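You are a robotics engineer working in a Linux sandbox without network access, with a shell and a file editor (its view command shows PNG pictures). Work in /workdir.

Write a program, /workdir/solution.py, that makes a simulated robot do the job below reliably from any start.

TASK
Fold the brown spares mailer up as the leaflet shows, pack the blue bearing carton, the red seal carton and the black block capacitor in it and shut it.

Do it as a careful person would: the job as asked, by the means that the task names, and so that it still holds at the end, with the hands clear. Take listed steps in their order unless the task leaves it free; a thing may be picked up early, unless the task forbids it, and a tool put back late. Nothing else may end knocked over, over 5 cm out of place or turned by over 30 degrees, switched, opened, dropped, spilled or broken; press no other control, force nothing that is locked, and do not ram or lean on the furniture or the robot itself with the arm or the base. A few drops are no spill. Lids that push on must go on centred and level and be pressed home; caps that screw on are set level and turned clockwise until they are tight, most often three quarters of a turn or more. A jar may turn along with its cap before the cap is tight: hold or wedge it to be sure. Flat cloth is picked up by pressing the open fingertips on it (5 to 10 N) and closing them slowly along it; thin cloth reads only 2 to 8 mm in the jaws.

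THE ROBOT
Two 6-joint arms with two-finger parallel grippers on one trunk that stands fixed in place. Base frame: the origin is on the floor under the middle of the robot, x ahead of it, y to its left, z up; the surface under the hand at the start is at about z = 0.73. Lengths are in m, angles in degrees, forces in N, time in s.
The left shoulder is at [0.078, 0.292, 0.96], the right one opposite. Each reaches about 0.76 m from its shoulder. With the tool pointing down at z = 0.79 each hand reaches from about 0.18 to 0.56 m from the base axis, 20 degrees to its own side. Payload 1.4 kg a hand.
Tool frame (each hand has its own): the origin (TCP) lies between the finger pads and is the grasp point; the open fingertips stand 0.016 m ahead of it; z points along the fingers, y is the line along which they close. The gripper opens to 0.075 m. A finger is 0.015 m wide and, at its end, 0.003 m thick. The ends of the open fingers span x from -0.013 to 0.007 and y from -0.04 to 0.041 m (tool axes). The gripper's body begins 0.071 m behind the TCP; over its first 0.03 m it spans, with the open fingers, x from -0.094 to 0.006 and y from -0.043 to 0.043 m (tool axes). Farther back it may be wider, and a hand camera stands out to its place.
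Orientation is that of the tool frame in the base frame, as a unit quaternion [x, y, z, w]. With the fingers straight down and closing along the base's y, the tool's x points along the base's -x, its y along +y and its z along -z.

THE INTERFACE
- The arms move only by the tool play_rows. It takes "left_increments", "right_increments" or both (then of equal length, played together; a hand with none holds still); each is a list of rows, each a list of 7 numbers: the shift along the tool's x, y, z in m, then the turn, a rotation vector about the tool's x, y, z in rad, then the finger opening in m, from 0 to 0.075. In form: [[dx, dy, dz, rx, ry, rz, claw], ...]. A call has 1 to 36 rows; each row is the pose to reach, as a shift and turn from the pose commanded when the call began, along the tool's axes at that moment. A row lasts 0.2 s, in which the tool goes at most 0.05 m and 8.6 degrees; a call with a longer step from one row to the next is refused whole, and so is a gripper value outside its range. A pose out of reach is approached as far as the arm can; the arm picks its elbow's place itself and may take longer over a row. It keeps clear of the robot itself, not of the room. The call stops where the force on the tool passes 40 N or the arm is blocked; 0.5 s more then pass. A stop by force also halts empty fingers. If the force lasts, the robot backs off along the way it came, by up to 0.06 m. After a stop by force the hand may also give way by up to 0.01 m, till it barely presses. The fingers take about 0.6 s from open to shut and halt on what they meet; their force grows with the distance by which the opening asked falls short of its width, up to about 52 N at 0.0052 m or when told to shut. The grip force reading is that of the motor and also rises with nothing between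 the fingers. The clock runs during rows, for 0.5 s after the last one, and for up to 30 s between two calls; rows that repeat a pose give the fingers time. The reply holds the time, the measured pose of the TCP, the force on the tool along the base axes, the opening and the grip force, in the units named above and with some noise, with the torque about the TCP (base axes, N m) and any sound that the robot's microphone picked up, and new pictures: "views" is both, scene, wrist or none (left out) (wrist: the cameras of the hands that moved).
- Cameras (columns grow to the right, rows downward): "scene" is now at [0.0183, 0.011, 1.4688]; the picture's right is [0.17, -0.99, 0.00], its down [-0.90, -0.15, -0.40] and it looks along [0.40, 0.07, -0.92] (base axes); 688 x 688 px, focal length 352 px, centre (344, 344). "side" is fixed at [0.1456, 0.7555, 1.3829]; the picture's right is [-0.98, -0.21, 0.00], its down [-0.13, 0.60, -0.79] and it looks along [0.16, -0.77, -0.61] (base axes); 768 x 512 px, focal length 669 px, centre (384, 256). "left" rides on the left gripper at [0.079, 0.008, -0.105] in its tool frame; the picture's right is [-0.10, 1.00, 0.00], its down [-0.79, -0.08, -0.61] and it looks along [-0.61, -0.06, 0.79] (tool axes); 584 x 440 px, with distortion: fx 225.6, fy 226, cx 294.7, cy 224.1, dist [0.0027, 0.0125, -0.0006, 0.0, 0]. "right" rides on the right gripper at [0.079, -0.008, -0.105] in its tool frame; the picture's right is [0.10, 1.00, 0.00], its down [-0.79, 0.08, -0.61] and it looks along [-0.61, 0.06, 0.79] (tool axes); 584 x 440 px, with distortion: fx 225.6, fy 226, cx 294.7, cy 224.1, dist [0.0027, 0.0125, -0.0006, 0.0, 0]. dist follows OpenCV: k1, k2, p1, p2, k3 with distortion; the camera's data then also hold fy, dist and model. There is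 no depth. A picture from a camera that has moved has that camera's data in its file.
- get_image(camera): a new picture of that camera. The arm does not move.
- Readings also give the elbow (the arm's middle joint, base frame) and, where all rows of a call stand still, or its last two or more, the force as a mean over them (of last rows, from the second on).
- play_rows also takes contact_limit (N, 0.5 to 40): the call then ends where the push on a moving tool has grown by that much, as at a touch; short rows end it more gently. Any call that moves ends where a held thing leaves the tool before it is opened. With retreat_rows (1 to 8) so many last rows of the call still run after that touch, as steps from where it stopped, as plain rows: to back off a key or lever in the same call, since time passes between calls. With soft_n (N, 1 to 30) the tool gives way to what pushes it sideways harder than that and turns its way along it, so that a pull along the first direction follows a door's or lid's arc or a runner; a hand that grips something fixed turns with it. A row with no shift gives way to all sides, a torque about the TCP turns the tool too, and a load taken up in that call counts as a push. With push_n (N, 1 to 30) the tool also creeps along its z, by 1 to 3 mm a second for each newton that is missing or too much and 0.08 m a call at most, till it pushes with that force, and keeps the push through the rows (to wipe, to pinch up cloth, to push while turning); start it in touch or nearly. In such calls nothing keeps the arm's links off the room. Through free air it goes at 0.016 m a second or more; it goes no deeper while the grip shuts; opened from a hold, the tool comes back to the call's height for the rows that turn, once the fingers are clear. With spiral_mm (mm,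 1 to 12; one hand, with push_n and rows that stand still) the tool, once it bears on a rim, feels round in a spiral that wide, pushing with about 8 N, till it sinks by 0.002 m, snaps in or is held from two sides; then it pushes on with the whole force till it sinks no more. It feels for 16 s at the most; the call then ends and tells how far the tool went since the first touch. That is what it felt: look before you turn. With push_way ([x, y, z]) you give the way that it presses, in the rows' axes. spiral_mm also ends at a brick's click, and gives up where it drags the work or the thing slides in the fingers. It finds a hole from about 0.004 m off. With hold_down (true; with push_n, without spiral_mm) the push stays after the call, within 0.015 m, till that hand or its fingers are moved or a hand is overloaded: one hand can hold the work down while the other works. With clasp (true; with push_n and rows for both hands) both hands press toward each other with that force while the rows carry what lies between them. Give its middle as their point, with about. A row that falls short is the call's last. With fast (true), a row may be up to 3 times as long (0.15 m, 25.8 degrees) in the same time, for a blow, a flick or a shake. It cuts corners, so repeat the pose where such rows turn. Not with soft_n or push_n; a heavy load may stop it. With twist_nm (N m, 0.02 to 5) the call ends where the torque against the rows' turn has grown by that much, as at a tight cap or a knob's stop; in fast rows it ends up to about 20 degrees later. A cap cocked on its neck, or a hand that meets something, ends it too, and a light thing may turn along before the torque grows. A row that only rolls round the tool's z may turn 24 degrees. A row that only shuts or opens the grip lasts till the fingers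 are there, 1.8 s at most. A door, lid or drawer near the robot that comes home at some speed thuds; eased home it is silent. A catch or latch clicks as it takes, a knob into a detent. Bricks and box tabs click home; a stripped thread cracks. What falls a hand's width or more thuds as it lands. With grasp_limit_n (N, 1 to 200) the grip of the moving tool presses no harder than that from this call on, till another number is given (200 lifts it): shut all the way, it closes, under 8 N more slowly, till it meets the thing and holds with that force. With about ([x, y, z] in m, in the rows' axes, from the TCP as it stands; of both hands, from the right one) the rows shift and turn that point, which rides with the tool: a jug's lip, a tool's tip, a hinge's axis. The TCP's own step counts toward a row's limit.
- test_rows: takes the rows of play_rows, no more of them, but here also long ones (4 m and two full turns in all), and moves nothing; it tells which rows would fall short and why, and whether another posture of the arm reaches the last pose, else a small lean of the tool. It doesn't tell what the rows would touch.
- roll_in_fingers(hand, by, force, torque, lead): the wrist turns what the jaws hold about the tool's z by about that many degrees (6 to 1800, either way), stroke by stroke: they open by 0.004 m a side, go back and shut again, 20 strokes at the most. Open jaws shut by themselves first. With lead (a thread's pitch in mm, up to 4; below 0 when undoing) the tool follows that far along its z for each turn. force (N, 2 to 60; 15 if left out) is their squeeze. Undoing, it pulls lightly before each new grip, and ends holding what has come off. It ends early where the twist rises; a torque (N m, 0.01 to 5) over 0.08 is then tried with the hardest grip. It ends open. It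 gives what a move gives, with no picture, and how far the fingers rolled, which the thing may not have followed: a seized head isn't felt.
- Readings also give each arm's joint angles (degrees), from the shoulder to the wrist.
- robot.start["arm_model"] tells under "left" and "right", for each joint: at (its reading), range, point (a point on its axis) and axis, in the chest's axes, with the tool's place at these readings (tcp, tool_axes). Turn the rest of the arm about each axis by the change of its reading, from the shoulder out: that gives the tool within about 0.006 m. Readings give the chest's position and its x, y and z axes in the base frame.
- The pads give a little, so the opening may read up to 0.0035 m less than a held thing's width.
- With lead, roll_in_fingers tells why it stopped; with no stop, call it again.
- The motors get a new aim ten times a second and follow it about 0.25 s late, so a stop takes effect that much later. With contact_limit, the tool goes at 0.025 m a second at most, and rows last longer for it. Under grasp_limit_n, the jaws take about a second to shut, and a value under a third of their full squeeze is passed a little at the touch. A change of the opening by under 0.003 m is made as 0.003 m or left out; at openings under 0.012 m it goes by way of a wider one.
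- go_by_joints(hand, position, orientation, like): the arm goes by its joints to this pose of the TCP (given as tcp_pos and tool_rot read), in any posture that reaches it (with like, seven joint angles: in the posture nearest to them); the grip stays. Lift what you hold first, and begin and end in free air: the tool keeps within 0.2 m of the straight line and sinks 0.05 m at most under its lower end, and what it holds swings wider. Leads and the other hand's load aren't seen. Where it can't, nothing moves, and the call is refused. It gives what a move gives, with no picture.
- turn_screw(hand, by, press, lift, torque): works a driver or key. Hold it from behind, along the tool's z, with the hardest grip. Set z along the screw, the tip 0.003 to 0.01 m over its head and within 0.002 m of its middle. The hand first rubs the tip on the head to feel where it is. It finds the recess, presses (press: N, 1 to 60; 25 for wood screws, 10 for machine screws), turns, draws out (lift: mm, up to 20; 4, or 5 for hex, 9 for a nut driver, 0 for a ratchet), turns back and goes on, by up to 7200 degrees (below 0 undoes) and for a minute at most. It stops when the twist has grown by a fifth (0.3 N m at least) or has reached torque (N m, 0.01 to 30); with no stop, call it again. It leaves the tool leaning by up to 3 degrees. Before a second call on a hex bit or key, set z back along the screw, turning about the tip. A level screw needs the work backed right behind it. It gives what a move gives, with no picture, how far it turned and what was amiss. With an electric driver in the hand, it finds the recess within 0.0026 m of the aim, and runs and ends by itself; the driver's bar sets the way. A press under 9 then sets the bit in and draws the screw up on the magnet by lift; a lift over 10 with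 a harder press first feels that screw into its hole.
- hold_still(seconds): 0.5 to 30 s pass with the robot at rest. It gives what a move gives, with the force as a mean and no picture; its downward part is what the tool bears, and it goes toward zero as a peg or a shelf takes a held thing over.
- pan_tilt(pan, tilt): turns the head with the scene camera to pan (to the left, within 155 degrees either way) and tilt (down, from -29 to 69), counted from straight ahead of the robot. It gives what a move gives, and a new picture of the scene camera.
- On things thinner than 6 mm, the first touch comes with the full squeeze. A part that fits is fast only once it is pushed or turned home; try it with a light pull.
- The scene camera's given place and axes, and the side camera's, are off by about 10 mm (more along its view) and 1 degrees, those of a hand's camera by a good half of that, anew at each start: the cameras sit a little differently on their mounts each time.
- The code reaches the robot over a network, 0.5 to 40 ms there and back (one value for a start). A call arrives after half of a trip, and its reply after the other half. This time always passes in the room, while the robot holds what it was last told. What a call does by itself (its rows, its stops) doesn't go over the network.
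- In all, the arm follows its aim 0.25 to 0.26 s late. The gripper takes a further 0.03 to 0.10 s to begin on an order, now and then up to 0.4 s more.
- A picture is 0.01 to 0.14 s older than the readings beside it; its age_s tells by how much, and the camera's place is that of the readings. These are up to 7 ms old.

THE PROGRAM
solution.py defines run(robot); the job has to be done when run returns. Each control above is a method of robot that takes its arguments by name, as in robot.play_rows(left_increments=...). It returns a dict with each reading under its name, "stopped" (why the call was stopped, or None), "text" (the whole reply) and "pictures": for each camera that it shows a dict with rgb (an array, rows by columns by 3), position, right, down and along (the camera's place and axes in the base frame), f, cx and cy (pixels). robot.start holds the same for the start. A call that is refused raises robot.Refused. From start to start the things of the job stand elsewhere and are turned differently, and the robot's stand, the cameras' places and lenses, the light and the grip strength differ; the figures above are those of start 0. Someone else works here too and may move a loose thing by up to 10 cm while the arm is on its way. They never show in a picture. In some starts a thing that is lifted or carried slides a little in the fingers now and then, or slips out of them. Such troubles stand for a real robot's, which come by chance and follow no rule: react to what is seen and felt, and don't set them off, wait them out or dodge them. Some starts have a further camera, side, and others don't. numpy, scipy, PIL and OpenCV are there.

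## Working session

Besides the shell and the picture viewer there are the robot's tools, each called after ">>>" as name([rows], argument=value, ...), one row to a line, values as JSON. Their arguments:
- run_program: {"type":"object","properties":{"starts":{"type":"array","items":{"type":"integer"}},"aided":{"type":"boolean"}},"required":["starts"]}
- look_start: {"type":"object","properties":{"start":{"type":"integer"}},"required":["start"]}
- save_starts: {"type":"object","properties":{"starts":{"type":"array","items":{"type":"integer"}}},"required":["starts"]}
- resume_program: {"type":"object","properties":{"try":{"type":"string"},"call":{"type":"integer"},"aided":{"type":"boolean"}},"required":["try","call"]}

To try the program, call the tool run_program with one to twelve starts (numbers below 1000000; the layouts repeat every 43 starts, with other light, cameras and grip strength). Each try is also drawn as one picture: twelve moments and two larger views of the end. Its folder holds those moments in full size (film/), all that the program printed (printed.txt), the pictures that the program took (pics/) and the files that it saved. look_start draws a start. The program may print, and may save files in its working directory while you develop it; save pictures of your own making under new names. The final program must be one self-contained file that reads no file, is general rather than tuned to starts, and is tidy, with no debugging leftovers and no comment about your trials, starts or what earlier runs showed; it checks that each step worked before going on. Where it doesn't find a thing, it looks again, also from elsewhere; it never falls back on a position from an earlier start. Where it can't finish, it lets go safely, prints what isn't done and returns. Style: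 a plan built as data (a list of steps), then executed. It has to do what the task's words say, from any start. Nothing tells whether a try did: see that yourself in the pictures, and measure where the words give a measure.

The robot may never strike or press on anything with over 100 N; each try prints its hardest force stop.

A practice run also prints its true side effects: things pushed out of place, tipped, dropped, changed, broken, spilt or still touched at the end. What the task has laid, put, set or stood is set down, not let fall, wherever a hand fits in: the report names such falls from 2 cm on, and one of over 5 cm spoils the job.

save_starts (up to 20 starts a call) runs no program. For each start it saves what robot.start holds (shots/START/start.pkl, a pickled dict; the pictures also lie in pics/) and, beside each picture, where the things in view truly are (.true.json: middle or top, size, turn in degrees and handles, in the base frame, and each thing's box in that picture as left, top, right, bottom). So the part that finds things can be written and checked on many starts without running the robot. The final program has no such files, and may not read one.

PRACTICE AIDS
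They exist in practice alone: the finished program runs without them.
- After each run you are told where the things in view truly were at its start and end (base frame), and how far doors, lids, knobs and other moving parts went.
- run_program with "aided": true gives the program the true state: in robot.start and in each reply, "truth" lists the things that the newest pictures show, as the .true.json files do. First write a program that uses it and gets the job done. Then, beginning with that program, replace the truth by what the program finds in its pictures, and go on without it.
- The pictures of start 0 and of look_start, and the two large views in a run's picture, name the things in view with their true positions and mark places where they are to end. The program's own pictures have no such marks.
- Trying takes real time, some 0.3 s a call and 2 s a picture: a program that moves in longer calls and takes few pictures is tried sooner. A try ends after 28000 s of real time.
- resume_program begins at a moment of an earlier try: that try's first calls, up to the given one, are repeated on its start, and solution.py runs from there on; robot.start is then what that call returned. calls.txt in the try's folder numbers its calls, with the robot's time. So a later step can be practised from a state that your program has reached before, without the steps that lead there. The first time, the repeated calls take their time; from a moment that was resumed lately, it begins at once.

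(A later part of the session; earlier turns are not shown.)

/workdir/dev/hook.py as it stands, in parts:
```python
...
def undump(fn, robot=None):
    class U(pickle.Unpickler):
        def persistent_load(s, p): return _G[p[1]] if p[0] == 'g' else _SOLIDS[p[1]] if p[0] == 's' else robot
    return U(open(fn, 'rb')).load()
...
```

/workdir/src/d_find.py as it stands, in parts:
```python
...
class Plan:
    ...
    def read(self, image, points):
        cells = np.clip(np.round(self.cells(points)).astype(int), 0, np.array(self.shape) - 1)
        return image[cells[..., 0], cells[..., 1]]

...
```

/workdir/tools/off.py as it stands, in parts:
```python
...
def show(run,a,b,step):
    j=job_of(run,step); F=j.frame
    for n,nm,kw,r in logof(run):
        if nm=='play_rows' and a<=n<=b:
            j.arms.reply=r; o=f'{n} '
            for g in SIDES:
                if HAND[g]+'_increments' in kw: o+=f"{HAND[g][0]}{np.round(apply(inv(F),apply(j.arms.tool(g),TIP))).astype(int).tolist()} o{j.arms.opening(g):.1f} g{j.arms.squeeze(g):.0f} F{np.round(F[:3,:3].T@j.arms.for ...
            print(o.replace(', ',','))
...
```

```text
truly, at the end (base frame, m): brown spares mailer middle [0.389, -0.004, 0.731], turned -86.0 degrees; blue bearing carton middle [0.387, 0.04, 0.741], turned -85.0 degrees; brown spares mailer inside top [0.393, -0.004, 0.733], turned -86.0 degrees; red seal carton middle [0.393, -0.002, 0.743], turned -90.0 degrees; black block capacitor middle [0.393, -0.05, 0.742], turned -176.0 degrees; brown spares mailer right wall top middle [0.395, -0.094, 0.795], turned to 80.8 degrees (shut 90.0, open 0.0); brown spares mailer left wall top middle [0.382, 0.086, 0.795], turned to 80.4 degrees (shut 90.0, open 0.0); brown spares mailer left front ear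 middle [0.353, 0.084, 0.762], turned to 89.5 degrees (shut 90.0, open 0.0); brown spares mailer right outer wall middle [0.395, -0.097, 0.763], turned to 89.6 degrees (shut 90.0, open 0.0); brown spares mailer left outer wall middle [0.382, 0.089, 0.763], turned to 89.6 degrees (shut 90.0, open 0.0); brown spares mailer right inner wall middle [0.395, -0.09, 0.765], turned to 98.4 degrees (shut 90.0, open 0.0); brown spares mailer left inner wall middle [0.383, 0.082, 0.765], turned to 98.9 degrees (shut 90.0, open 0.0); brown spares mailer right lid wing middle [0.395, -0.081, 0.77], turned to 103.2 degrees (shut 90.0, open 0.0); brown spares mailer left lid wing middle [0.385, 0.074, 0.77], turned to 98.9 degrees (shut 90.0, open 0.0); brown spares mailer left back ear middle [0.411, 0.088, 0.761], turned to 89.5 degrees (shut 90.0, open 0.0); brown spares mailer right back ear middle [0.423, -0.092, 0.761], turned to 89.5 degrees (shut 90.0, open 0.0)
truly, parts that move: brown spares mailer front wall turns from 90 (shut) to 0 (open) degrees: 0 at the start, -24.8 to 89.9 on the way, 89.2 at the end; brown spares mailer left front ear turns from 90 (shut) to 0 (open) degrees: -0 at the start, -0 to 171.9 on the way, 89.5 at the end; brown spares mailer left outer wall turns from 90 (shut) to 0 (open) degrees: -0 at the start, -3.8 to 90.4 on the way, 89.6 at the end; brown spares mailer left wall top turns from 90 (shut) to 0 (open) degrees: -0 at the start, -0.1 to 98.1 on the way, 80.4 at the end; brown spares mailer left inner wall turns from 90 (shut) to 0 (open) degrees: -0 at the start, -0 to 110.7 on the way, 98.9 at the end; brown spares mailer right front ear turns from 90 (shut) to 0 (open) degrees: -0 at the start, -0 to 172 on the way, 89.5 at the end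; brown spares mailer back wall turns from 90 (shut) to 0 (open) degrees: -0 at the start, -0 to 138.2 on the way, 91.2 at the end; brown spares mailer left back ear turns from 90 (shut) to 0 (open) degrees: 0 at the start, 0 to 169.9 on the way, 89.5 at the end
   [140] STOP row 1 (right hand): the force on the tool passed its limit at
UNDONE []

start 242: the program ran to its end; ended at 636 s after 455 calls; force stops 0; side effects: none; picture: runs/123_start242/film.png
truly, at the start (base frame, m): brown spares mailer middle [0.466, 0.011, 0.731], turned -135.0 degrees; blue bearing carton middle [0.289, 0.19, 0.738], turned 66.0 degrees; brown spares mailer inside top [0.469, 0.008, 0.733], turned -135.0 degrees; red seal carton middle [0.437, 0.299, 0.74], turned -156.0 degrees; black block capacitor middle [0.399, -0.21, 0.739], turned 119.0 degrees; brown spares mailer right front ear middle [0.329, -0.012, 0.731], turned to -0.0 degrees (shut 90.0, open 0.0); brown spares mailer front wall middle [0.407, 0.069, 0.731], turned to 0.0 degrees (shut 90.0, open 0.0); brown spares mailer right inner wall middle [0.33, -0.127, 0.731], turned to -0.0 degrees (shut 90.0, open 0.0); brown spares mailer right wall top middle [0.353, -0.103, 0.731], turned to -0.0 degrees (shut 90.0, open 0.0); brown spares mailer right outer wall middle [0.378, -0.078, 0.731], turned to -0.0 degrees (shut 90.0, open 0.0); brown spares mailer left front ear middle [0.487, 0.148, 0.731], turned to -0.0 degrees (shut 90.0, open 0.0); brown spares mailer right back ear middle [0.445, -0.127, 0.731], turned to 0.0 degrees (shut 90.0, open 0.0); brown spares mailer left outer wall middle [0.554, 0.099, 0.731], turned to -0.0 degrees (shut 90.0, open 0.0); brown spares mailer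 left wall top middle [0.578, 0.124, 0.731], turned to -0.0 degrees (shut 90.0, open 0.0); brown spares mailer back wall middle [0.525, -0.048, 0.731], turned to -0.0 degrees (shut 90.0, open 0.0); brown spares mailer right lid wing middle [0.509, -0.18, 0.731], turned to 0.0 degrees (shut 90.0, open 0.0)
truly, at the end (base frame, m): brown spares mailer middle [0.387, -0.007, 0.731], turned -88.0 degrees; brown spares mailer inside top [0.391, -0.007, 0.733], turned -88.0 degrees; red seal carton middle [0.384, -0.008, 0.743], turned 179.0 degrees; black block capacitor middle [0.391, -0.056, 0.742], turned 1.0 degrees; brown spares mailer right wall top middle [0.391, -0.097, 0.795], turned to 80.9 degrees (shut 90.0, open 0.0); brown spares mailer left wall top middle [0.384, 0.083, 0.795], turned to 79.9 degrees (shut 90.0, open 0.0); brown spares mailer right front ear middle [0.361, -0.098, 0.762], turned to 89.5 degrees (shut 90.0, open 0.0); brown spares mailer left front ear middle [0.354, 0.082, 0.762], turned to 89.5 degrees (shut 90.0, open 0.0); brown spares mailer right outer wall middle [0.391, -0.101, 0.763], turned to 89.6 degrees (shut 90.0, open 0.0); brown spares mailer left outer wall middle [0.383, 0.086, 0.763], turned to 89.6 degrees (shut 90.0, open 0.0); brown spares mailer right inner wall middle [0.391, -0.094, 0.765], turned to 98.4 degrees (shut 90.0, open 0.0); brown spares mailer left inner wall middle [0.384, 0.079, 0.765], turned to 99.4 degrees (shut 90.0, open 0.0); brown spares mailer left lid wing middle [0.385, 0.071, 0.77], turned to 99.7 degrees (shut 90.0, open 0.0); brown spares mailer right lid wing middle [0.392, -0.084, 0.77], turned to 103.2 degrees (shut 90.0, open 0.0); brown spares mailer left back ear middle [0.412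, 0.084, 0.761], turned to 89.5 degrees (shut 90.0, open 0.0); brown spares mailer right back ear middle [0.419, -0.096, 0.761], turned to 89.5 degrees (shut 90.0, open 0.0)
truly, parts that move: brown spares mailer right front ear turns from 90 (shut) to 0 (open) degrees: -0 at the start, -0 to 172 on the way, 89.5 at the end; brown spares mailer front wall turns from 90 (shut) to 0 (open) degrees: 0 at the start, -26.6 to 90.4 on the way, 89.2 at the end; brown spares mailer right inner wall turns from 90 (shut) to 0 (open) degrees: -0 at the start, -0 to 108.6 on the way, 98.4 at the end; brown spares mailer right wall top turns from 90 (shut) to 0 (open) degrees: -0 at the start, -0.1 to 98.2 on the way, 80.9 at the end; brown spares mailer right outer wall turns from 90 (shut) to 0 (open) degrees: -0 at the start, -0 to 90.4 on the way, 89.6 at the end; brown spares mailer left front ear turns from 90 (shut) to 0 (open) degrees: -0 at the start, -0 to 172 on the way, 89.5 at the end; brown spares mailer right back ear turns from 90 (shut) to 0 (open) degrees: 0 at the start, 0 to 170.4 on the way, 89.5 at the end; brown spares mailer left outer wall turns from 90 (shut) to 0 (open) degrees: -0 at the start, -4.3 to 90.4 on the way, 89.6 at the end
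UNDONE []

start 243: the program ran to its end; ended at 583 s after 433 calls; force stops 0; side effects: none; picture: runs/123_start243/film.png
truly, at the start (base frame, m): brown spares mailer middle [0.41, 0.118, 0.731], turned -97.0 degrees; blue bearing carton middle [0.576, 0.326, 0.738], turned -89.0 degrees; brown spares mailer inside top [0.414, 0.118, 0.733], turned -97.0 degrees; red seal carton middle [0.343, 0.375, 0.74], turned -26.0 degrees; black block capacitor middle [0.433, -0.174, 0.739], turned 50.0 degrees; large former block middle [0.37, 0.59, 0.736], turned -8.0 degrees; brown spares mailer right front ear middle [0.315, 0.017, 0.731], turned to -0.0 degrees (shut 90.0, open 0.0); small former block middle [0.38, 0.69, 0.736], turned 8.0 degrees; brown spares mailer right outer wall middle [0.394, -0.006, 0.731], turned to -0.0 degrees (shut 90.0, open 0.0); brown spares mailer right wall top middle [0.39, -0.04, 0.731], turned to -0.0 degrees (shut 90.0, open 0.0); brown spares mailer right inner wall middle [0.385, -0.074, 0.731], turned to -0.0 degrees (shut 90.0, open 0.0); brown spares mailer front wall middle [0.328, 0.129, 0.731], turned to 0.0 degrees (shut 90.0, open 0.0); brown spares mailer right back ear middle [0.477, -0.004, 0.731], turned to 0.0 degrees (shut 90.0, open 0.0); steel clamp collar middle [0.495, 0.605, 0.735], turned -90.0 degrees; brown spares mailer back wall middle [0.493, 0.107, 0.731], turned to -0.0 degrees (shut 90.0, open 0.0); brown spares mailer left front ear middle [0.344, 0.24, 0.731], turned to -0.0 degrees (shut 90.0, open 0.0)
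truly, at the end (base frame, m): brown spares mailer middle [0.373, -0.007, 0.731], turned -87.0 degrees; blue bearing carton middle [0.369, 0.039, 0.741], turned -87.0 degrees; red seal carton middle [0.37, -0.008, 0.743], turned -2.0 degrees; black block capacitor middle [0.37, -0.054, 0.742], turned 2.0 degrees; brown spares mailer right wall top middle [0.378, -0.097, 0.795], turned to 81.9 degrees (shut 90.0, open 0.0); brown spares mailer left wall top middle [0.369, 0.083, 0.795], turned to 80.4 degrees (shut 90.0, open 0.0); brown spares mailer right front ear middle [0.349, -0.099, 0.762], turned to 89.5 degrees (shut 90.0, open 0.0); brown spares mailer left front ear middle [0.339, 0.081, 0.762], turned to 89.5 degrees (shut 90.0, open 0.0); brown spares mailer left outer wall middle [0.369, 0.086, 0.763], turned to 89.6 degrees (shut 90.0, open 0.0); brown spares mailer right outer wall middle [0.378, -0.1, 0.763], turned to 89.6 degrees (shut 90.0, open 0.0); brown spares mailer right inner wall middle [0.378, -0.093, 0.765], turned to 97.4 degrees (shut 90.0, open 0.0); brown spares mailer left inner wall middle [0.369, 0.079, 0.765], turned to 98.8 degrees (shut 90.0, open 0.0); brown spares mailer left lid wing middle [0.371, 0.071, 0.77], turned to 98.6 degrees (shut 90.0, open 0.0); brown spares mailer right lid wing middle [0.379, -0.084, 0.77], turned to 103.2 degrees (shut 90.0, open 0.0); brown spares mailer left back ear middle [0.397, 0.084, 0.761], turned to 89.5 degrees (shut 90.0, open 0.0); brown spares mailer right back ear middle [0.406, -0.096, 0.761], turned to 89.5 degrees (shut 90.0, open 0.0)
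truly, parts that move: brown spares mailer right front ear turns from 90 (shut) to 0 (open) degrees: -0 at the start, -0 to 172 on the way, 89.5 at the end; brown spares mailer right outer wall turns from 90 (shut) to 0 (open) degrees: -0 at the start, -0 to 90.4 on the way, 89.6 at the end; brown spares mailer right wall top turns from 90 (shut) to 0 (open) degrees: -0 at the start, -0.1 to 98.2 on the way, 81.9 at the end; brown spares mailer right inner wall turns from 90 (shut) to 0 (open) degrees: -0 at the start, -0 to 108.7 on the way, 97.4 at the end; brown spares mailer front wall turns from 90 (shut) to 0 (open) degrees: 0 at the start, -28.2 to 91.7 on the way, 89.2 at the end; brown spares mailer right back ear turns from 90 (shut) to 0 (open) degrees: 0 at the start, 0 to 169.5 on the way, 89.5 at the end; brown spares mailer back wall turns from 90 (shut) to 0 (open) degrees: -0 at the start, -0 to 138.9 on the way, 91.2 at the end; brown spares mailer left front ear turns from 90 (shut) to 0 (open) degrees: -0 at the start, -0 to 172 on the way, 89.5 at the end
UNDONE []

start 244: the program ran to its end; ended at 571 s after 423 calls; force stops 0; side effects: none; picture: runs/123_start244/film.png
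truly, at the start (base frame, m): brown spares mailer middle [0.42, -0.001, 0.731], turned -89.0 degrees; blue bearing carton middle [0.528, 0.243, 0.738], turned 72.0 degrees; brown spares mailer inside top [0.424, -0.001, 0.733], turned -89.0 degrees; red seal carton middle [0.529, 0.33, 0.74], turned -118.0 degrees; black block capacitor middle [0.648, -0.284, 0.739], turned 131.0 degrees; brown spares mailer right front ear middle [0.341, -0.116, 0.731], turned to -0.0 degrees (shut 90.0, open 0.0); brown spares mailer front wall middle [0.337, -0.004, 0.731], turned to 0.0 degrees (shut 90.0, open 0.0); brown spares mailer right outer wall middle [0.423, -0.126, 0.731], turned to -0.0 degrees (shut 90.0, open 0.0); brown spares mailer right wall top middle [0.424, -0.161, 0.731], turned to -0.0 degrees (shut 90.0, open 0.0); brown spares mailer right inner wall middle [0.425, -0.195, 0.731], turned to -0.0 degrees (shut 90.0, open 0.0); brown spares mailer left front ear middle [0.335, 0.109, 0.731], turned to -0.0 degrees (shut 90.0, open 0.0); brown spares mailer right back ear middle [0.504, -0.112, 0.731], turned to 0.0 degrees (shut 90.0, open 0.0); brown spares mailer back wall middle [0.503, 0.001, 0.731], turned to -0.0 degrees (shut 90.0, open 0.0); brown spares mailer left outer wall middle [0.416, 0.124, 0.731], turned to -0.0 degrees (shut 90.0, open 0.0); brown spares mailer left wall top middle [0.415, 0.158, 0.731], turned to -0.0 degrees (shut 90.0, open 0.0); brown spares mailer left inner wall middle [0.415, 0.192, 0.731], turned to -0.0 degrees (shut 90.0, open 0.0)
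truly, at the end (base frame, m): brown spares mailer middle [0.381, 0.003, 0.731], turned -87.0 degrees; blue bearing carton middle [0.379, 0.048, 0.741], turned 91.0 degrees; red seal carton middle [0.383, 0.005, 0.743], turned -93.0 degrees; black block capacitor middle [0.382, -0.042, 0.742], turned -178.0 degrees; brown spares mailer right wall top middle [0.385, -0.087, 0.795], turned to 81.3 degrees (shut 90.0, open 0.0); brown spares mailer left wall top middle [0.377, 0.093, 0.795], turned to 80.1 degrees (shut 90.0, open 0.0); brown spares mailer left front ear middle [0.348, 0.091, 0.762], turned to 89.5 degrees (shut 90.0, open 0.0); brown spares mailer right outer wall middle [0.385, -0.091, 0.763], turned to 89.6 degrees (shut 90.0, open 0.0); brown spares mailer left outer wall middle [0.377, 0.096, 0.763], turned to 89.6 degrees (shut 90.0, open 0.0); brown spares mailer right inner wall middle [0.385, -0.084, 0.765], turned to 98.0 degrees (shut 90.0, open 0.0); brown spares mailer left inner wall middle [0.377, 0.089, 0.765], turned to 99.2 degrees (shut 90.0, open 0.0); brown spares mailer right lid wing middle [0.386, -0.074, 0.77], turned to 103.2 degrees (shut 90.0, open 0.0); brown spares mailer left lid wing middle [0.379, 0.081, 0.77], turned to 99.4 degrees (shut 90.0, open 0.0); brown spares mailer right back ear middle [0.413, -0.086, 0.761], turned to 89.5 degrees (shut 90.0, open 0.0); brown spares mailer left back ear middle [0.405, 0.094, 0.761], turned to 89.5 degrees (shut 90.0, open 0.0); brown spares mailer lid middle [0.381, 0.003, 0.792], turned to 91.4 degrees (shut 90.0, open 0.0)
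truly, parts that move: brown spares mailer right front ear turns from 90 (shut) to 0 (open) degrees: -0 at the start, -0 to 172 on the way, 89.4 at the end; brown spares mailer front wall turns from 90 (shut) to 0 (open) degrees: 0 at the start, -27.1 to 91.3 on the way, 89.2 at the end; brown spares mailer right outer wall turns from 90 (shut) to 0 (open) degrees: -0 at the start, -0 to 90.4 on the way, 89.6 at the end; brown spares mailer right wall top turns from 90 (shut) to 0 (open) degrees: -0 at the start, -0 to 98.1 on the way, 81.3 at the end; brown spares mailer right inner wall turns from 90 (shut) to 0 (open) degrees: -0 at the start, -0 to 111 on the way, 98 at the end; brown spares mailer left front ear turns from 90 (shut) to 0 (open) degrees: -0 at the start, -0 to 172 on the way, 89.5 at the end; brown spares mailer right back ear turns from 90 (shut) to 0 (open) degrees: 0 at the start, 0 to 171.9 on the way, 89.5 at the end; brown spares mailer back wall turns from 90 (shut) to 0 (open) degrees: -0 at the start, -0 to 138.7 on the way, 91.2 at the end
UNDONE []

start 245: the program ran to its end; ended at 614 s after 461 calls; force stops 0; side effects: none; picture: runs/123_start245/film.png
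truly, at the start (base frame, m): brown spares mailer middle [0.448, 0.095, 0.731], turned -42.0 degrees; blue bearing carton middle [0.588, 0.451, 0.738], turned -142.0 degrees; brown spares mailer inside top [0.451, 0.098, 0.733], turned -42.0 degrees; red seal carton middle [0.319, 0.472, 0.74], turned 104.0 degrees; black block capacitor middle [0.578, -0.158, 0.739], turned 131.0 degrees; brown spares mailer left inner wall middle [0.305, 0.225, 0.731], turned to -0.0 degrees (shut 90.0, open 0.0); brown spares mailer left wall top middle [0.33, 0.202, 0.731], turned to -0.0 degrees (shut 90.0, open 0.0); brown spares mailer front wall middle [0.392, 0.033, 0.731], turned to 0.0 degrees (shut 90.0, open 0.0); brown spares mailer left outer wall middle [0.355, 0.179, 0.731], turned to -0.0 degrees (shut 90.0, open 0.0); brown spares mailer left front ear middle [0.31, 0.11, 0.731], turned to -0.0 degrees (shut 90.0, open 0.0); brown spares mailer left back ear middle [0.42, 0.231, 0.731], turned to 0.0 degrees (shut 90.0, open 0.0); brown spares mailer right front ear middle [0.476, -0.042, 0.731], turned to -0.0 degrees (shut 90.0, open 0.0); brown spares mailer left lid wing middle [0.481, 0.287, 0.731], turned to 0.0 degrees (shut 90.0, open 0.0); brown spares mailer back wall middle [0.504, 0.156, 0.731], turned to -0.0 degrees (shut 90.0, open 0.0); brown spares mailer right outer wall middle [0.54, 0.01, 0.731], turned to -0.0 degrees (shut 90.0, open 0.0); brown spares mailer lid middle [0.559, 0.216, 0.731], turned to -0.0 degrees (shut 90.0, open 0.0)
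truly, at the end (base frame, m): brown spares mailer middle [0.387, -0.007, 0.731], turned -89.0 degrees; blue bearing carton middle [0.385, 0.038, 0.741], turned 179.0 degrees; brown spares mailer inside top [0.391, -0.007, 0.733], turned -89.0 degrees; red seal carton middle [0.387, -0.005, 0.743], turned -4.0 degrees; black block capacitor middle [0.384, -0.053, 0.742], turned -179.0 degrees; brown spares mailer right wall top middle [0.389, -0.097, 0.795], turned to 80.4 degrees (shut 90.0, open 0.0); brown spares mailer left wall top middle [0.385, 0.083, 0.795], turned to 79.6 degrees (shut 90.0, open 0.0); brown spares mailer right front ear middle [0.36, -0.097, 0.762], turned to 89.5 degrees (shut 90.0, open 0.0); brown spares mailer right outer wall middle [0.389, -0.1, 0.763], turned to 89.6 degrees (shut 90.0, open 0.0); brown spares mailer left front ear middle [0.356, 0.083, 0.762], turned to 89.5 degrees (shut 90.0, open 0.0); brown spares mailer right inner wall middle [0.389, -0.093, 0.765], turned to 98.9 degrees (shut 90.0, open 0.0); brown spares mailer left outer wall middle [0.385, 0.087, 0.763], turned to 89.6 degrees (shut 90.0, open 0.0); brown spares mailer right lid wing middle [0.391, -0.083, 0.77], turned to 103.2 degrees (shut 90.0, open 0.0); brown spares mailer left inner wall middle [0.386, 0.08, 0.765], turned to 99.6 degrees (shut 90.0, open 0.0); brown spares mailer left lid wing middle [0.387, 0.072, 0.769], turned to 98.8 degrees (shut 90.0, open 0.0); brown spares mailer right back ear middle [0.418, -0.096, 0.761], turned to 89.5 degrees (shut 90.0, open 0.0)
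truly, parts that move: brown spares mailer left inner wall turns from 90 (shut) to 0 (open) degrees: -0 at the start, -0 to 111.1 on the way, 99.6 at the end; brown spares mailer left wall top turns from 90 (shut) to 0 (open) degrees: -0 at the start, -0.1 to 98.2 on the way, 79.6 at the end; brown spares mailer front wall turns from 90 (shut) to 0 (open) degrees: 0 at the start, -27.3 to 89.5 on the way, 89.2 at the end; brown spares mailer left outer wall turns from 90 (shut) to 0 (open) degrees: -0 at the start, -5 to 90.4 on the way, 89.6 at the end; brown spares mailer left front ear turns from 90 (shut) to 0 (open) degrees: -0 at the start, -0 to 172 on the way, 89.5 at the end; brown spares mailer left back ear turns from 90 (shut) to 0 (open) degrees: 0 at the start, -0.1 to 169.4 on the way, 89.5 at the end; brown spares mailer right front ear turns from 90 (shut) to 0 (open) degrees: -0 at the start, -0 to 171.6 on the way, 89.5 at the end; brown spares mailer left lid wing turns from 90 (shut) to 0 (open) degrees: 0 at the start, -1.4 to 172 on the way, 98.8 at the end
UNDONE []

start 246: the program ran to its end; ended at 634 s after 468 calls; force stops 1, the hardest at 40 N; side effects: none; picture: runs/123_start246/film.png
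truly, at the start (base frame, m): brown spares mailer middle [0.39, 0.012, 0.731], turned 73.0 degrees; blue bearing carton middle [0.295, 0.384, 0.738], turned 135.0 degrees; brown spares mailer inside top [0.386, 0.013, 0.733], turned 73.0 degrees; red seal carton middle [0.305, 0.293, 0.74], turned -173.0 degrees; black block capacitor middle [0.39, -0.312, 0.739], turned 51.0 degrees; brown spares mailer left back ear middle [0.279, -0.071, 0.731], turned to 0.0 degrees (shut 90.0, open 0.0); brown spares mailer left outer wall middle [0.353, -0.107, 0.731], turned to -0.0 degrees (shut 90.0, open 0.0); brown spares mailer left wall top middle [0.343, -0.14, 0.731], turned to -0.0 degrees (shut 90.0, open 0.0); brown spares mailer back wall middle [0.31, 0.037, 0.731], turned to -0.0 degrees (shut 90.0, open 0.0); brown spares mailer left inner wall middle [0.333, -0.173, 0.731], turned to -0.0 degrees (shut 90.0, open 0.0); brown spares mailer left lid wing middle [0.202, -0.04, 0.731], turned to 0.0 degrees (shut 90.0, open 0.0); brown spares mailer left front ear middle [0.434, -0.119, 0.731], turned to -0.0 degrees (shut 90.0, open 0.0); brown spares mailer lid middle [0.233, 0.061, 0.731], turned to -0.0 degrees (shut 90.0, open 0.0); brown spares mailer front wall middle [0.469, -0.012, 0.731], turned to 0.0 degrees (shut 90.0, open 0.0); brown spares mailer right back ear middle [0.345, 0.144, 0.731], turned to 0.0 degrees (shut 90.0, open 0.0); brown spares mailer right lid wing middle [0.264, 0.161, 0.731], turned to 0.0 degrees (shut 90.0, open 0.0)
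truly, at the end (base frame, m): brown spares mailer middle [0.363, -0.003, 0.731], turned -89.0 degrees; brown spares mailer inside top [0.367, -0.003, 0.733], turned -89.0 degrees; red seal carton middle [0.361, -0.008, 0.743], turned -90.0 degrees; black block capacitor middle [0.373, -0.054, 0.742], turned 3.0 degrees; brown spares mailer right wall top middle [0.364, -0.094, 0.795], turned to 80.1 degrees (shut 90.0, open 0.0); brown spares mailer left wall top middle [0.362, 0.087, 0.795], turned to 80.3 degrees (shut 90.0, open 0.0); brown spares mailer right front ear middle [0.335, -0.094, 0.762], turned to 89.5 degrees (shut 90.0, open 0.0); brown spares mailer left front ear middle [0.332, 0.086, 0.762], turned to 89.5 degrees (shut 90.0, open 0.0); brown spares mailer right outer wall middle [0.364, -0.097, 0.763], turned to 89.6 degrees (shut 90.0, open 0.0); brown spares mailer left outer wall middle [0.362, 0.09, 0.763], turned to 89.6 degrees (shut 90.0, open 0.0); brown spares mailer right inner wall middle [0.364, -0.09, 0.765], turned to 99.2 degrees (shut 90.0, open 0.0); brown spares mailer left inner wall middle [0.362, 0.083, 0.765], turned to 98.9 degrees (shut 90.0, open 0.0); brown spares mailer right lid wing middle [0.365, -0.08, 0.77], turned to 103.2 degrees (shut 90.0, open 0.0); brown spares mailer left lid wing middle [0.363, 0.075, 0.77], turned to 99.0 degrees (shut 90.0, open 0.0); brown spares mailer right back ear middle [0.392, -0.093, 0.761], turned to 89.5 degrees (shut 90.0, open 0.0); brown spares mailer left back ear middle [0.39, 0.087, 0.761], turned to 89.5 degrees (shut 90.0, open 0.0)
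truly, parts that move: brown spares mailer left back ear turns from 90 (shut) to 0 (open) degrees: 0 at the start, 0 to 170.6 on the way, 89.5 at the end; brown spares mailer left outer wall turns from 90 (shut) to 0 (open) degrees: -0 at the start, -4.3 to 90.4 on the way, 89.6 at the end; brown spares mailer left wall top turns from 90 (shut) to 0 (open) degrees: -0 at the start, -0.1 to 98.1 on the way, 80.3 at the end; brown spares mailer back wall turns from 90 (shut) to 0 (open) degrees: -0 at the start, -0 to 138.6 on the way, 91.2 at the end; brown spares mailer left inner wall turns from 90 (shut) to 0 (open) degrees: -0 at the start, -0 to 111.1 on the way, 98.9 at the end; brown spares mailer left lid wing turns from 90 (shut) to 0 (open) degrees: 0 at the start, -0.9 to 172 on the way, 99 at the end; brown spares mailer left front ear turns from 90 (shut) to 0 (open) degrees: -0 at the start, -0 to 172 on the way, 89.5 at the end; brown spares mailer lid turns from 90 (shut) to 0 (open) degrees: -0 at the start, -0.5 to 91.4 on the way, 91.4 at the end
   [91] STOP row 3 (left hand): the force on the tool passed its limit at 
   bla [43.  12.9]
UNDONE []

start 247: the program ran to its end; ended at 582 s after 415 calls; force stops 1, the hardest at 41 N; side effects: none; picture: runs/123_start247/film.png
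truly, at the start (base frame, m): brown spares mailer middle [0.42, -0.128, 0.731], turned -105.0 degrees; blue bearing carton middle [0.496, 0.119, 0.738], turned -148.0 degrees; brown spares mailer inside top [0.424, -0.129, 0.733], turned -105.0 degrees; red seal carton middle [0.462, 0.213, 0.74], turned 20.0 degrees; black block capacitor middle [0.563, -0.391, 0.739], turned -97.0 degrees; brown spares mailer left front ear middle [0.37, 0.001, 0.731], turned to -0.0 degrees (shut 90.0, open 0.0); brown spares mailer right front ear middle [0.313, -0.216, 0.731], turned to -0.0 degrees (shut 90.0, open 0.0); brown spares mailer front wall middle [0.34, -0.107, 0.731], turned to 0.0 degrees (shut 90.0, open 0.0); brown spares mailer left outer wall middle [0.452, -0.008, 0.731], turned to -0.0 degrees (shut 90.0, open 0.0); brown spares mailer left wall top middle [0.461, 0.026, 0.731], turned to -0.0 degrees (shut 90.0, open 0.0); brown spares mailer left inner wall middle [0.47, 0.059, 0.731], turned to -0.0 degrees (shut 90.0, open 0.0); brown spares mailer right outer wall middle [0.388, -0.249, 0.731], turned to -0.0 degrees (shut 90.0, open 0.0); brown spares mailer right wall top middle [0.379, -0.283, 0.731], turned to -0.0 degrees (shut 90.0, open 0.0); brown spares mailer right inner wall middle [0.371, -0.316, 0.731], turned to -0.0 degrees (shut 90.0, open 0.0); brown spares mailer right back ear middle [0.47, -0.258, 0.731], turned to 0.0 degrees (shut 90.0, open 0.0); brown spares mailer back wall middle [0.501, -0.15, 0.731], turned to -0.0 degrees (shut 90.0, open 0.0)
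truly, at the end (base frame, m): brown spares mailer middle [0.382, -0.011, 0.731], turned -91.0 degrees; blue bearing carton middle [0.383, 0.034, 0.741], turned 176.0 degrees; brown spares mailer inside top [0.386, -0.011, 0.733], turned -91.0 degrees; red seal carton middle [0.382, -0.008, 0.743], turned -4.0 degrees; black block capacitor middle [0.382, -0.057, 0.742], turned -1.0 degrees; brown spares mailer right wall top middle [0.381, -0.101, 0.795], turned to 81.4 degrees (shut 90.0, open 0.0); brown spares mailer left wall top middle [0.383, 0.079, 0.795], turned to 80.1 degrees (shut 90.0, open 0.0); large former block middle [0.37, 0.39, 0.736], turned -8.0 degrees; brown spares mailer right front ear middle [0.352, -0.101, 0.762], turned to 89.5 degrees (shut 90.0, open 0.0); brown spares mailer right outer wall middle [0.381, -0.104, 0.763], turned to 89.6 degrees (shut 90.0, open 0.0); brown spares mailer left front ear middle [0.354, 0.08, 0.762], turned to 89.5 degrees (shut 90.0, open 0.0); brown spares mailer right inner wall middle [0.381, -0.097, 0.765], turned to 97.9 degrees (shut 90.0, open 0.0); brown spares mailer left outer wall middle [0.383, 0.083, 0.763], turned to 89.6 degrees (shut 90.0, open 0.0); brown spares mailer right lid wing middle [0.383, -0.087, 0.77], turned to 103.2 degrees (shut 90.0, open 0.0); brown spares mailer left inner wall middle [0.383, 0.076, 0.765], turned to 99.2 degrees (shut 90.0, open 0.0); brown spares mailer left lid wing middle [0.384, 0.068, 0.77], turned to 98.6 degrees (shut 90.0, open 0.0)
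truly, parts that move: brown spares mailer left front ear turns from 90 (shut) to 0 (open) degrees: -0 at the start, -0 to 172 on the way, 89.5 at the end; brown spares mailer right front ear turns from 90 (shut) to 0 (open) degrees: -0 at the start, -0 to 172 on the way, 89.5 at the end; brown spares mailer front wall turns from 90 (shut) to 0 (open) degrees: 0 at the start, -26.8 to 90.9 on the way, 89.2 at the end; brown spares mailer left outer wall turns from 90 (shut) to 0 (open) degrees: -0 at the start, -5.1 to 90.4 on the way, 89.6 at the end; brown spares mailer left wall top turns from 90 (shut) to 0 (open) degrees: -0 at the start, -0 to 98.8 on the way, 80.1 at the end; brown spares mailer left inner wall turns from 90 (shut) to 0 (open) degrees: -0 at the start, -0 to 110.9 on the way, 99.2 at the end; brown spares mailer right outer wall turns from 90 (shut) to 0 (open) degrees: -0 at the start, -0.1 to 90.4 on the way, 89.6 at the end; brown spares mailer right wall top turns from 90 (shut) to 0 (open) degrees: -0 at the start, -0.1 to 98.9 on the way, 81.4 at the end
   [132] STOP row 1 (right hand): the force on the tool passed its limit at
   [202] REACH left  row 1 (row 1: the arm can't take that pose from this posture; short by 0.0 m and 3.0 degrees)
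UNDONE []

start 248: the program ran to its end; ended at 646 s after 486 calls; force stops 1, the hardest at 40 N; side effects: none; picture: runs/123_start248/film.png
truly, at the start (base frame, m): brown spares mailer middle [0.29, -0.101, 0.731], turned -85.0 degrees; blue bearing carton middle [0.423, 0.133, 0.738], turned -51.0 degrees; brown spares mailer inside top [0.294, -0.101, 0.733], turned -85.0 degrees; red seal carton middle [0.294, 0.2, 0.74], turned 115.0 degrees; black block capacitor middle [0.275, -0.404, 0.739], turned 148.0 degrees; brown spares mailer left outer wall middle [0.279, 0.023, 0.731], turned to -0.0 degrees (shut 90.0, open 0.0); brown spares mailer left wall top middle [0.276, 0.058, 0.731], turned to -0.0 degrees (shut 90.0, open 0.0); brown spares mailer left front ear middle [0.199, 0.003, 0.731], turned to -0.0 degrees (shut 90.0, open 0.0); brown spares mailer left inner wall middle [0.273, 0.092, 0.731], turned to -0.0 degrees (shut 90.0, open 0.0); brown spares mailer left back ear middle [0.361, 0.018, 0.731], turned to 0.0 degrees (shut 90.0, open 0.0); brown spares mailer front wall middle [0.208, -0.109, 0.731], turned to 0.0 degrees (shut 90.0, open 0.0); brown spares mailer right outer wall middle [0.301, -0.226, 0.731], turned to -0.0 degrees (shut 90.0, open 0.0); brown spares mailer right wall top middle [0.304, -0.261, 0.731], turned to -0.0 degrees (shut 90.0, open 0.0); brown spares mailer right back ear middle [0.381, -0.206, 0.731], turned to 0.0 degrees (shut 90.0, open 0.0); brown spares mailer right inner wall middle [0.307, -0.294, 0.731], turned to -0.0 degrees (shut 90.0, open 0.0); brown spares mailer back wall middle [0.373, -0.094, 0.731], turned to -0.0 degrees (shut 90.0, open 0.0)
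truly, at the end (base frame, m): brown spares mailer middle [0.378, 0.016, 0.731], turned -85.0 degrees; red seal carton middle [0.377, 0.016, 0.743], turned -177.0 degrees; black block capacitor middle [0.379, -0.033, 0.742], turned -174.0 degrees; brown spares mailer right wall top middle [0.386, -0.074, 0.795], turned to 79.8 degrees (shut 90.0, open 0.0); brown spares mailer left wall top middle [0.37, 0.106, 0.795], turned to 80.5 degrees (shut 90.0, open 0.0); large former block middle [0.27, 0.44, 0.736], turned -8.0 degrees; brown spares mailer left front ear middle [0.341, 0.103, 0.762], turned to 89.5 degrees (shut 90.0, open 0.0); brown spares mailer right outer wall middle [0.386, -0.077, 0.763], turned to 89.6 degrees (shut 90.0, open 0.0); brown spares mailer left outer wall middle [0.37, 0.109, 0.763], turned to 89.6 degrees (shut 90.0, open 0.0); brown spares mailer right inner wall middle [0.386, -0.07, 0.765], turned to 99.4 degrees (shut 90.0, open 0.0); brown spares mailer left inner wall middle [0.37, 0.102, 0.765], turned to 98.7 degrees (shut 90.0, open 0.0); brown spares mailer right lid wing middle [0.386, -0.06, 0.77], turned to 103.2 degrees (shut 90.0, open 0.0); brown spares mailer left lid wing middle [0.373, 0.094, 0.77], turned to 98.5 degrees (shut 90.0, open 0.0); brown spares mailer right back ear middle [0.414, -0.071, 0.761], turned to 89.5 degrees (shut 90.0, open 0.0); brown spares mailer left back ear middle [0.398, 0.108, 0.761], turned to 89.5 degrees (shut 90.0, open 0.0); steel clamp collar middle [0.395, 0.455, 0.735], turned -90.0 degrees
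truly, parts that move: brown spares mailer left outer wall turns from 90 (shut) to 0 (open) degrees: -0 at the start, -4.8 to 90.4 on the way, 89.6 at the end; brown spares mailer left wall top turns from 90 (shut) to 0 (open) degrees: -0 at the start, -0.1 to 98 on the way, 80.5 at the end; brown spares mailer left front ear turns from 90 (shut) to 0 (open) degrees: -0 at the start, -0 to 172 on the way, 89.5 at the end; brown spares mailer left inner wall turns from 90 (shut) to 0 (open) degrees: -0 at the start, -0 to 111 on the way, 98.7 at the end; brown spares mailer left back ear turns from 90 (shut) to 0 (open) degrees: 0 at the start, -0.8 to 168.7 on the way, 89.5 at the end; brown spares mailer front wall turns from 90 (shut) to 0 (open) degrees: 0 at the start, -28.1 to 89.5 on the way, 89.2 at the end; brown spares mailer right outer wall turns from 90 (shut) to 0 (open) degrees: -0 at the start, -0 to 90.4 on the way, 89.6 at the end; brown spares mailer right wall top turns from 90 (shut) to 0 (open) degrees: -0 at the start, -0 to 98.8 on the way, 79.8 at the end
5 [55-66] FAIL 290,-118,-88 :: move the black block capacitor aside: the hand missed the black block capacitor
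   [165] STOP row 1 (right hand): the force on the tool passed its limit at
UNDONE []

start 249: the program ran to its end; ended at 646 s after 477 calls; force stops 0; side effects: none; picture: runs/123_start249/film.png
truly, at the start (base frame, m): brown spares mailer middle [0.299, -0.023, 0.731], turned -113.0 degrees; blue bearing carton middle [0.519, 0.165, 0.738], turned -145.0 degrees; brown spares mailer inside top [0.302, -0.024, 0.733], turned -113.0 degrees; red seal carton middle [0.329, 0.259, 0.74], turned 81.0 degrees; black block capacitor middle [0.273, -0.291, 0.739], turned -48.0 degrees; brown spares mailer right back ear middle [0.329, -0.158, 0.731], turned to 0.0 degrees (shut 90.0, open 0.0); brown spares mailer right outer wall middle [0.25, -0.138, 0.731], turned to -0.0 degrees (shut 90.0, open 0.0); brown spares mailer back wall middle [0.375, -0.056, 0.731], turned to -0.0 degrees (shut 90.0, open 0.0); brown spares mailer right wall top middle [0.236, -0.17, 0.731], turned to -0.0 degrees (shut 90.0, open 0.0); brown spares mailer right lid wing middle [0.408, -0.184, 0.731], turned to 0.0 degrees (shut 90.0, open 0.0); brown spares mailer right inner wall middle [0.222, -0.201, 0.731], turned to -0.0 degrees (shut 90.0, open 0.0); brown spares mailer right front ear middle [0.179, -0.094, 0.731], turned to -0.0 degrees (shut 90.0, open 0.0); brown spares mailer lid middle [0.45, -0.088, 0.731], turned to -0.0 degrees (shut 90.0, open 0.0); brown spares mailer front wall middle [0.223, 0.01, 0.731], turned to 0.0 degrees (shut 90.0, open 0.0); brown spares mailer left front ear middle [0.268, 0.113, 0.731], turned to -0.0 degrees (shut 90.0, open 0.0); brown spares mailer left wall top middle [0.361, 0.124, 0.731], turned to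 -0.0 degrees (shut 90.0, open 0.0)
truly, at the end (base frame, m): brown spares mailer middle [0.387, -0.008, 0.731], turned -89.0 degrees; blue bearing carton middle [0.385, 0.037, 0.741], turned -179.0 degrees; red seal carton middle [0.39, -0.006, 0.743], turned -4.0 degrees; black block capacitor middle [0.389, -0.054, 0.742], turned 1.0 degrees; brown spares mailer right wall top middle [0.389, -0.098, 0.795], turned to 81.0 degrees (shut 90.0, open 0.0); brown spares mailer left wall top middle [0.385, 0.082, 0.795], turned to 79.7 degrees (shut 90.0, open 0.0); brown spares mailer right front ear middle [0.36, -0.098, 0.762], turned to 89.5 degrees (shut 90.0, open 0.0); brown spares mailer left front ear middle [0.356, 0.082, 0.762], turned to 89.5 degrees (shut 90.0, open 0.0); brown spares mailer right outer wall middle [0.389, -0.101, 0.763], turned to 89.6 degrees (shut 90.0, open 0.0); brown spares mailer right inner wall middle [0.389, -0.094, 0.765], turned to 98.3 degrees (shut 90.0, open 0.0); brown spares mailer left outer wall middle [0.385, 0.086, 0.763], turned to 89.6 degrees (shut 90.0, open 0.0); brown spares mailer left inner wall middle [0.385, 0.079, 0.765], turned to 99.5 degrees (shut 90.0, open 0.0); brown spares mailer right lid wing middle [0.39, -0.085, 0.77], turned to 103.2 degrees (shut 90.0, open 0.0); brown spares mailer left lid wing middle [0.387, 0.071, 0.769], turned to 99.2 degrees (shut 90.0, open 0.0); brown spares mailer left back ear middle [0.414, 0.083, 0.761], turned to 89.5 degrees (shut 90.0, open 0.0); large former block middle [0.27, 0.49, 0.736], turned -8.0 degrees
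truly, parts that move: brown spares mailer right back ear turns from 90 (shut) to 0 (open) degrees: 0 at the start, 0 to 169.7 on the way, 89.4 at the end; brown spares mailer right outer wall turns from 90 (shut) to 0 (open) degrees: -0 at the start, -0 to 90.4 on the way, 89.6 at the end; brown spares mailer back wall turns from 90 (shut) to 0 (open) degrees: -0 at the start, -0 to 139.3 on the way, 91.2 at the end; brown spares mailer right wall top turns from 90 (shut) to 0 (open) degrees: -0 at the start, -0.1 to 98.3 on the way, 81 at the end; brown spares mailer right lid wing turns from 90 (shut) to 0 (open) degrees: 0 at the start, -16.2 to 172 on the way, 103.2 at the end; brown spares mailer right inner wall turns from 90 (shut) to 0 (open) degrees: -0 at the start, -0 to 110.9 on the way, 98.3 at the end; brown spares mailer right front ear turns from 90 (shut) to 0 (open) degrees: -0 at the start, -0 to 171.9 on the way, 89.5 at the end; brown spares mailer lid turns from 90 (shut) to 0 (open) degrees: -0 at the start, -9.6 to 91.5 on the way, 91.5 at the end
UNDONE []

start 250: the program ran to its end; ended at 629 s after 454 calls; force stops 0; side effects: none; picture: runs/123_start250/film.png
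truly, at the start (base frame, m): brown spares mailer middle [0.461, 0.079, 0.731], turned -72.0 degrees; blue bearing carton middle [0.688, 0.344, 0.738], turned 25.0 degrees; brown spares mailer inside top [0.465, 0.08, 0.733], turned -72.0 degrees; red seal carton middle [0.497, 0.319, 0.74], turned 109.0 degrees; black block capacitor middle [0.634, -0.22, 0.739], turned -169.0 degrees; brown spares mailer right front ear middle [0.417, -0.053, 0.731], turned to -0.0 degrees (shut 90.0, open 0.0); brown spares mailer front wall middle [0.382, 0.054, 0.731], turned to 0.0 degrees (shut 90.0, open 0.0); brown spares mailer left front ear middle [0.349, 0.161, 0.731], turned to -0.0 degrees (shut 90.0, open 0.0); brown spares mailer left inner wall middle [0.402, 0.263, 0.731], turned to -0.0 degrees (shut 90.0, open 0.0); brown spares mailer left wall top middle [0.413, 0.231, 0.731], turned to -0.0 degrees (shut 90.0, open 0.0); brown spares mailer left outer wall middle [0.423, 0.198, 0.731], turned to -0.0 degrees (shut 90.0, open 0.0); brown spares mailer right outer wall middle [0.499, -0.04, 0.731], turned to -0.0 degrees (shut 90.0, open 0.0); brown spares mailer right wall top middle [0.509, -0.074, 0.731], turned to -0.0 degrees (shut 90.0, open 0.0); brown spares mailer right inner wall middle [0.519, -0.106, 0.731], turned to -0.0 degrees (shut 90.0, open 0.0); brown spares mailer left back ear middle [0.505, 0.211, 0.731], turned to 0.0 degrees (shut 90.0, open 0.0); brown spares mailer right back ear middle [0.573, -0.004, 0.731], turned to 0.0 degrees (shut 90.0, open 0.0)
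truly, at the end (base frame, m): brown spares mailer middle [0.381, -0.012, 0.731], turned -89.0 degrees; blue bearing carton middle [0.377, 0.034, 0.741], turned 0.0 degrees; brown spares mailer inside top [0.385, -0.012, 0.733], turned -89.0 degrees; red seal carton middle [0.381, -0.009, 0.743], turned 87.0 degrees; black block capacitor middle [0.381, -0.056, 0.742], turned -178.0 degrees; brown spares mailer right wall top middle [0.383, -0.103, 0.795], turned to 80.3 degrees (shut 90.0, open 0.0); brown spares mailer left wall top middle [0.379, 0.078, 0.795], turned to 79.7 degrees (shut 90.0, open 0.0); brown spares mailer left front ear middle [0.35, 0.077, 0.762], turned to 89.5 degrees (shut 90.0, open 0.0); brown spares mailer left outer wall middle [0.379, 0.081, 0.763], turned to 89.6 degrees (shut 90.0, open 0.0); brown spares mailer right outer wall middle [0.383, -0.106, 0.763], turned to 89.6 degrees (shut 90.0, open 0.0); brown spares mailer right inner wall middle [0.383, -0.099, 0.765], turned to 98.9 degrees (shut 90.0, open 0.0); brown spares mailer left inner wall middle [0.379, 0.074, 0.765], turned to 99.5 degrees (shut 90.0, open 0.0); brown spares mailer left lid wing middle [0.381, 0.066, 0.77], turned to 99.1 degrees (shut 90.0, open 0.0); brown spares mailer right lid wing middle [0.384, -0.089, 0.77], turned to 103.2 degrees (shut 90.0, open 0.0); brown spares mailer left back ear middle [0.407, 0.078, 0.761], turned to 89.5 degrees (shut 90.0, open 0.0); brown spares mailer right back ear middle [0.412, -0.102, 0.761], turned to 89.5 degrees (shut 90.0, open 0.0)
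truly, parts that move: brown spares mailer right front ear turns from 90 (shut) to 0 (open) degrees: -0 at the start, -0 to 172 on the way, 89.5 at the end; brown spares mailer front wall turns from 90 (shut) to 0 (open) degrees: 0 at the start, -26.3 to 89.5 on the way, 89.2 at the end; brown spares mailer left front ear turns from 90 (shut) to 0 (open) degrees: -0 at the start, -0 to 172 on the way, 89.5 at the end; brown spares mailer left inner wall turns from 90 (shut) to 0 (open) degrees: -0 at the start, -0 to 110.8 on the way, 99.5 at the end; brown spares mailer left wall top turns from 90 (shut) to 0 (open) degrees: -0 at the start, -0.1 to 98.2 on the way, 79.7 at the end; brown spares mailer left outer wall turns from 90 (shut) to 0 (open) degrees: -0 at the start, -4.9 to 90.4 on the way, 89.6 at the end; brown spares mailer right outer wall turns from 90 (shut) to 0 (open) degrees: -0 at the start, -0 to 90.4 on the way, 89.6 at the end; brown spares mailer right wall top turns from 90 (shut) to 0 (open) degrees: -0 at the start, -0 to 98 on the way, 80.3 at the end
3 [36-47] FAIL 450,90,-70 :: move the blue bearing carton aside: the blue bearing carton is not where it was seen
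UNDONE []
```

```bash
cd /workdir; python - <<'P'
exec(open('/workdir/tools/off.py').read())
for r,n in (('241',140),('239',161),('247',132),('248',165)):
    print(r); show('123_start'+r,n-7,n+4,8)
print('ok ones')
for r in ('242','243'):
    n=undump(f'runs/123_start{r}/state_08.pkl')[1]; print(r); show('123_start'+r,n-9,n,8)
P
```

```text
241
133 r[74,-80,5] o55.7 g8 F[-2,0,16] 
134 l[-74,-80,20] o73.7 g0 F[0,-2,24] 
135 l[-73,-81,27] o74.9 g0 F[0,-1,1] 
136 l[-72,-83,16] o74.9 g0 F[1,0,0] 
137 l[-282,-78,200] o74.9 g0 F[0,-1,-1] 
138 r[73,-74,9] o50.6 g16 F[0,-3,14] 
139 r[72,-67,9] o47.8 g17 F[1,-5,14] 
140 r[66,-56,16] o2.6 g17 F[0,-1,2] 
143 r[65,-52,17] o2.4 g39 F[1,-1,0] 
144 l[-51,-52,33] o39.8 g0 F[-1,0,1] 
239
154 r[74,-79,6] o55.6 g7 F[-2,2,14] 
155 l[-74,-80,23] o74.0 g0 F[1,-3,20] 
156 l[-74,-83,29] o75.1 g0 F[0,0,-1] 
157 l[-72,-83,16] o75.1 g0 F[0,1,0] 
158 l[-283,-75,200] o75.1 g0 F[0,-1,0] 
159 r[74,-75,9] o50.5 g16 F[1,-4,15] 
160 r[72,-66,10] o48.3 g16 F[0,-4,15] 
161 r[67,-55,13] o21.1 g4 F[0,2,4] 
164 r[67,-48,14] o2.2 g56 F[0,0,2] 
165 l[-50,-52,32] o39.2 g0 F[-2,-1,1] 
247
125 r[75,-81,5] o51.4 g8 F[-1,2,15] 
126 l[-75,-78,21] o73.5 g0 F[2,-1,26] 
127 l[-74,-81,28] o74.8 g0 F[0,1,0] 
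128 l[-71,-83,15] o74.8 g0 F[1,0,-1] 
129 l[-271,-104,201] o74.8 g0 F[0,0,0] 
130 r[71,-72,11] o43.9 g15 F[1,-5,15] 
131 r[72,-71,11] o43.3 g19 F[2,-6,21] 
132 r[66,-61,16] o17.4 g5 F[2,2,8] 
135 r[65,-56,16] o2.1 g46 F[2,0,1] 
136 l[-50,-54,34] o39.9 g0 F[-1,-1,0] 
248
158 r[75,-80,5] o55.0 g7 F[-1,2,15] 
159 l[-72,-78,23] o74.0 g0 F[1,-1,19] 
160 l[-71,-80,28] o75.0 g0 F[1,1,-1] 
161 l[-69,-82,14] o75.0 g0 F[0,1,-1] 
162 l[-276,-84,200] o75.0 g0 F[0,-1,-1] 
163 r[74,-74,8] o50.5 g16 F[3,-4,14] 
164 r[74,-73,8] o50.3 g17 F[2,-7,16] 
165 r[67,-62,15] o24.0 g6 F[1,1,8] 
168 r[64,-51,15] o2.1 g57 F[1,0,1] 
169 l[-49,-53,34] o40.0 g0 F[-1,-1,0] 
ok ones
242
149 r[75,-86,6] o74.7 g0 F[1,-2,22] 
150 r[73,-78,6] o54.9 g6 F[0,1,15] 
151 l[-74,-81,22] o73.8 g0 F[1,-1,23] 
152 l[-72,-82,27] o74.7 g0 F[0,-1,1] 
153 l[-70,-82,14] o74.7 g0 F[1,1,-1] 
154 l[-258,-113,200] o74.7 g0 F[1,0,0] 
155 r[73,-71,8] o45.9 g5 F[2,-4,12] 
156 r[73,-66,7] o36.6 g3 F[2,-6,18] 
157 r[72,-54,7] o7.2 g2 F[0,-2,8] 
158 r[72,-53,7] o2.1 g45 F[1,0,9] 
243
119 l[-73,-81,28] o74.4 g0 F[0,0,-1] 
120 l[-71,-82,15] o74.4 g0 F[0,1,0] 
121 l[-259,-107,198] o74.4 g0 F[-1,0,-1] 
122 r[72,-66,8] o34.1 g6 F[0,-2,5] 
123 r[73,-60,7] o24.7 g4 F[1,-1,9] 
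124 r[72,-55,7] o7.9 g2 F[1,-1,4] 
127 r[73,-55,7] o8.2 g2 F[0,-1,6] 
128 r[73,-53,7] o2.2 g60 F[-1,-1,8] 
```

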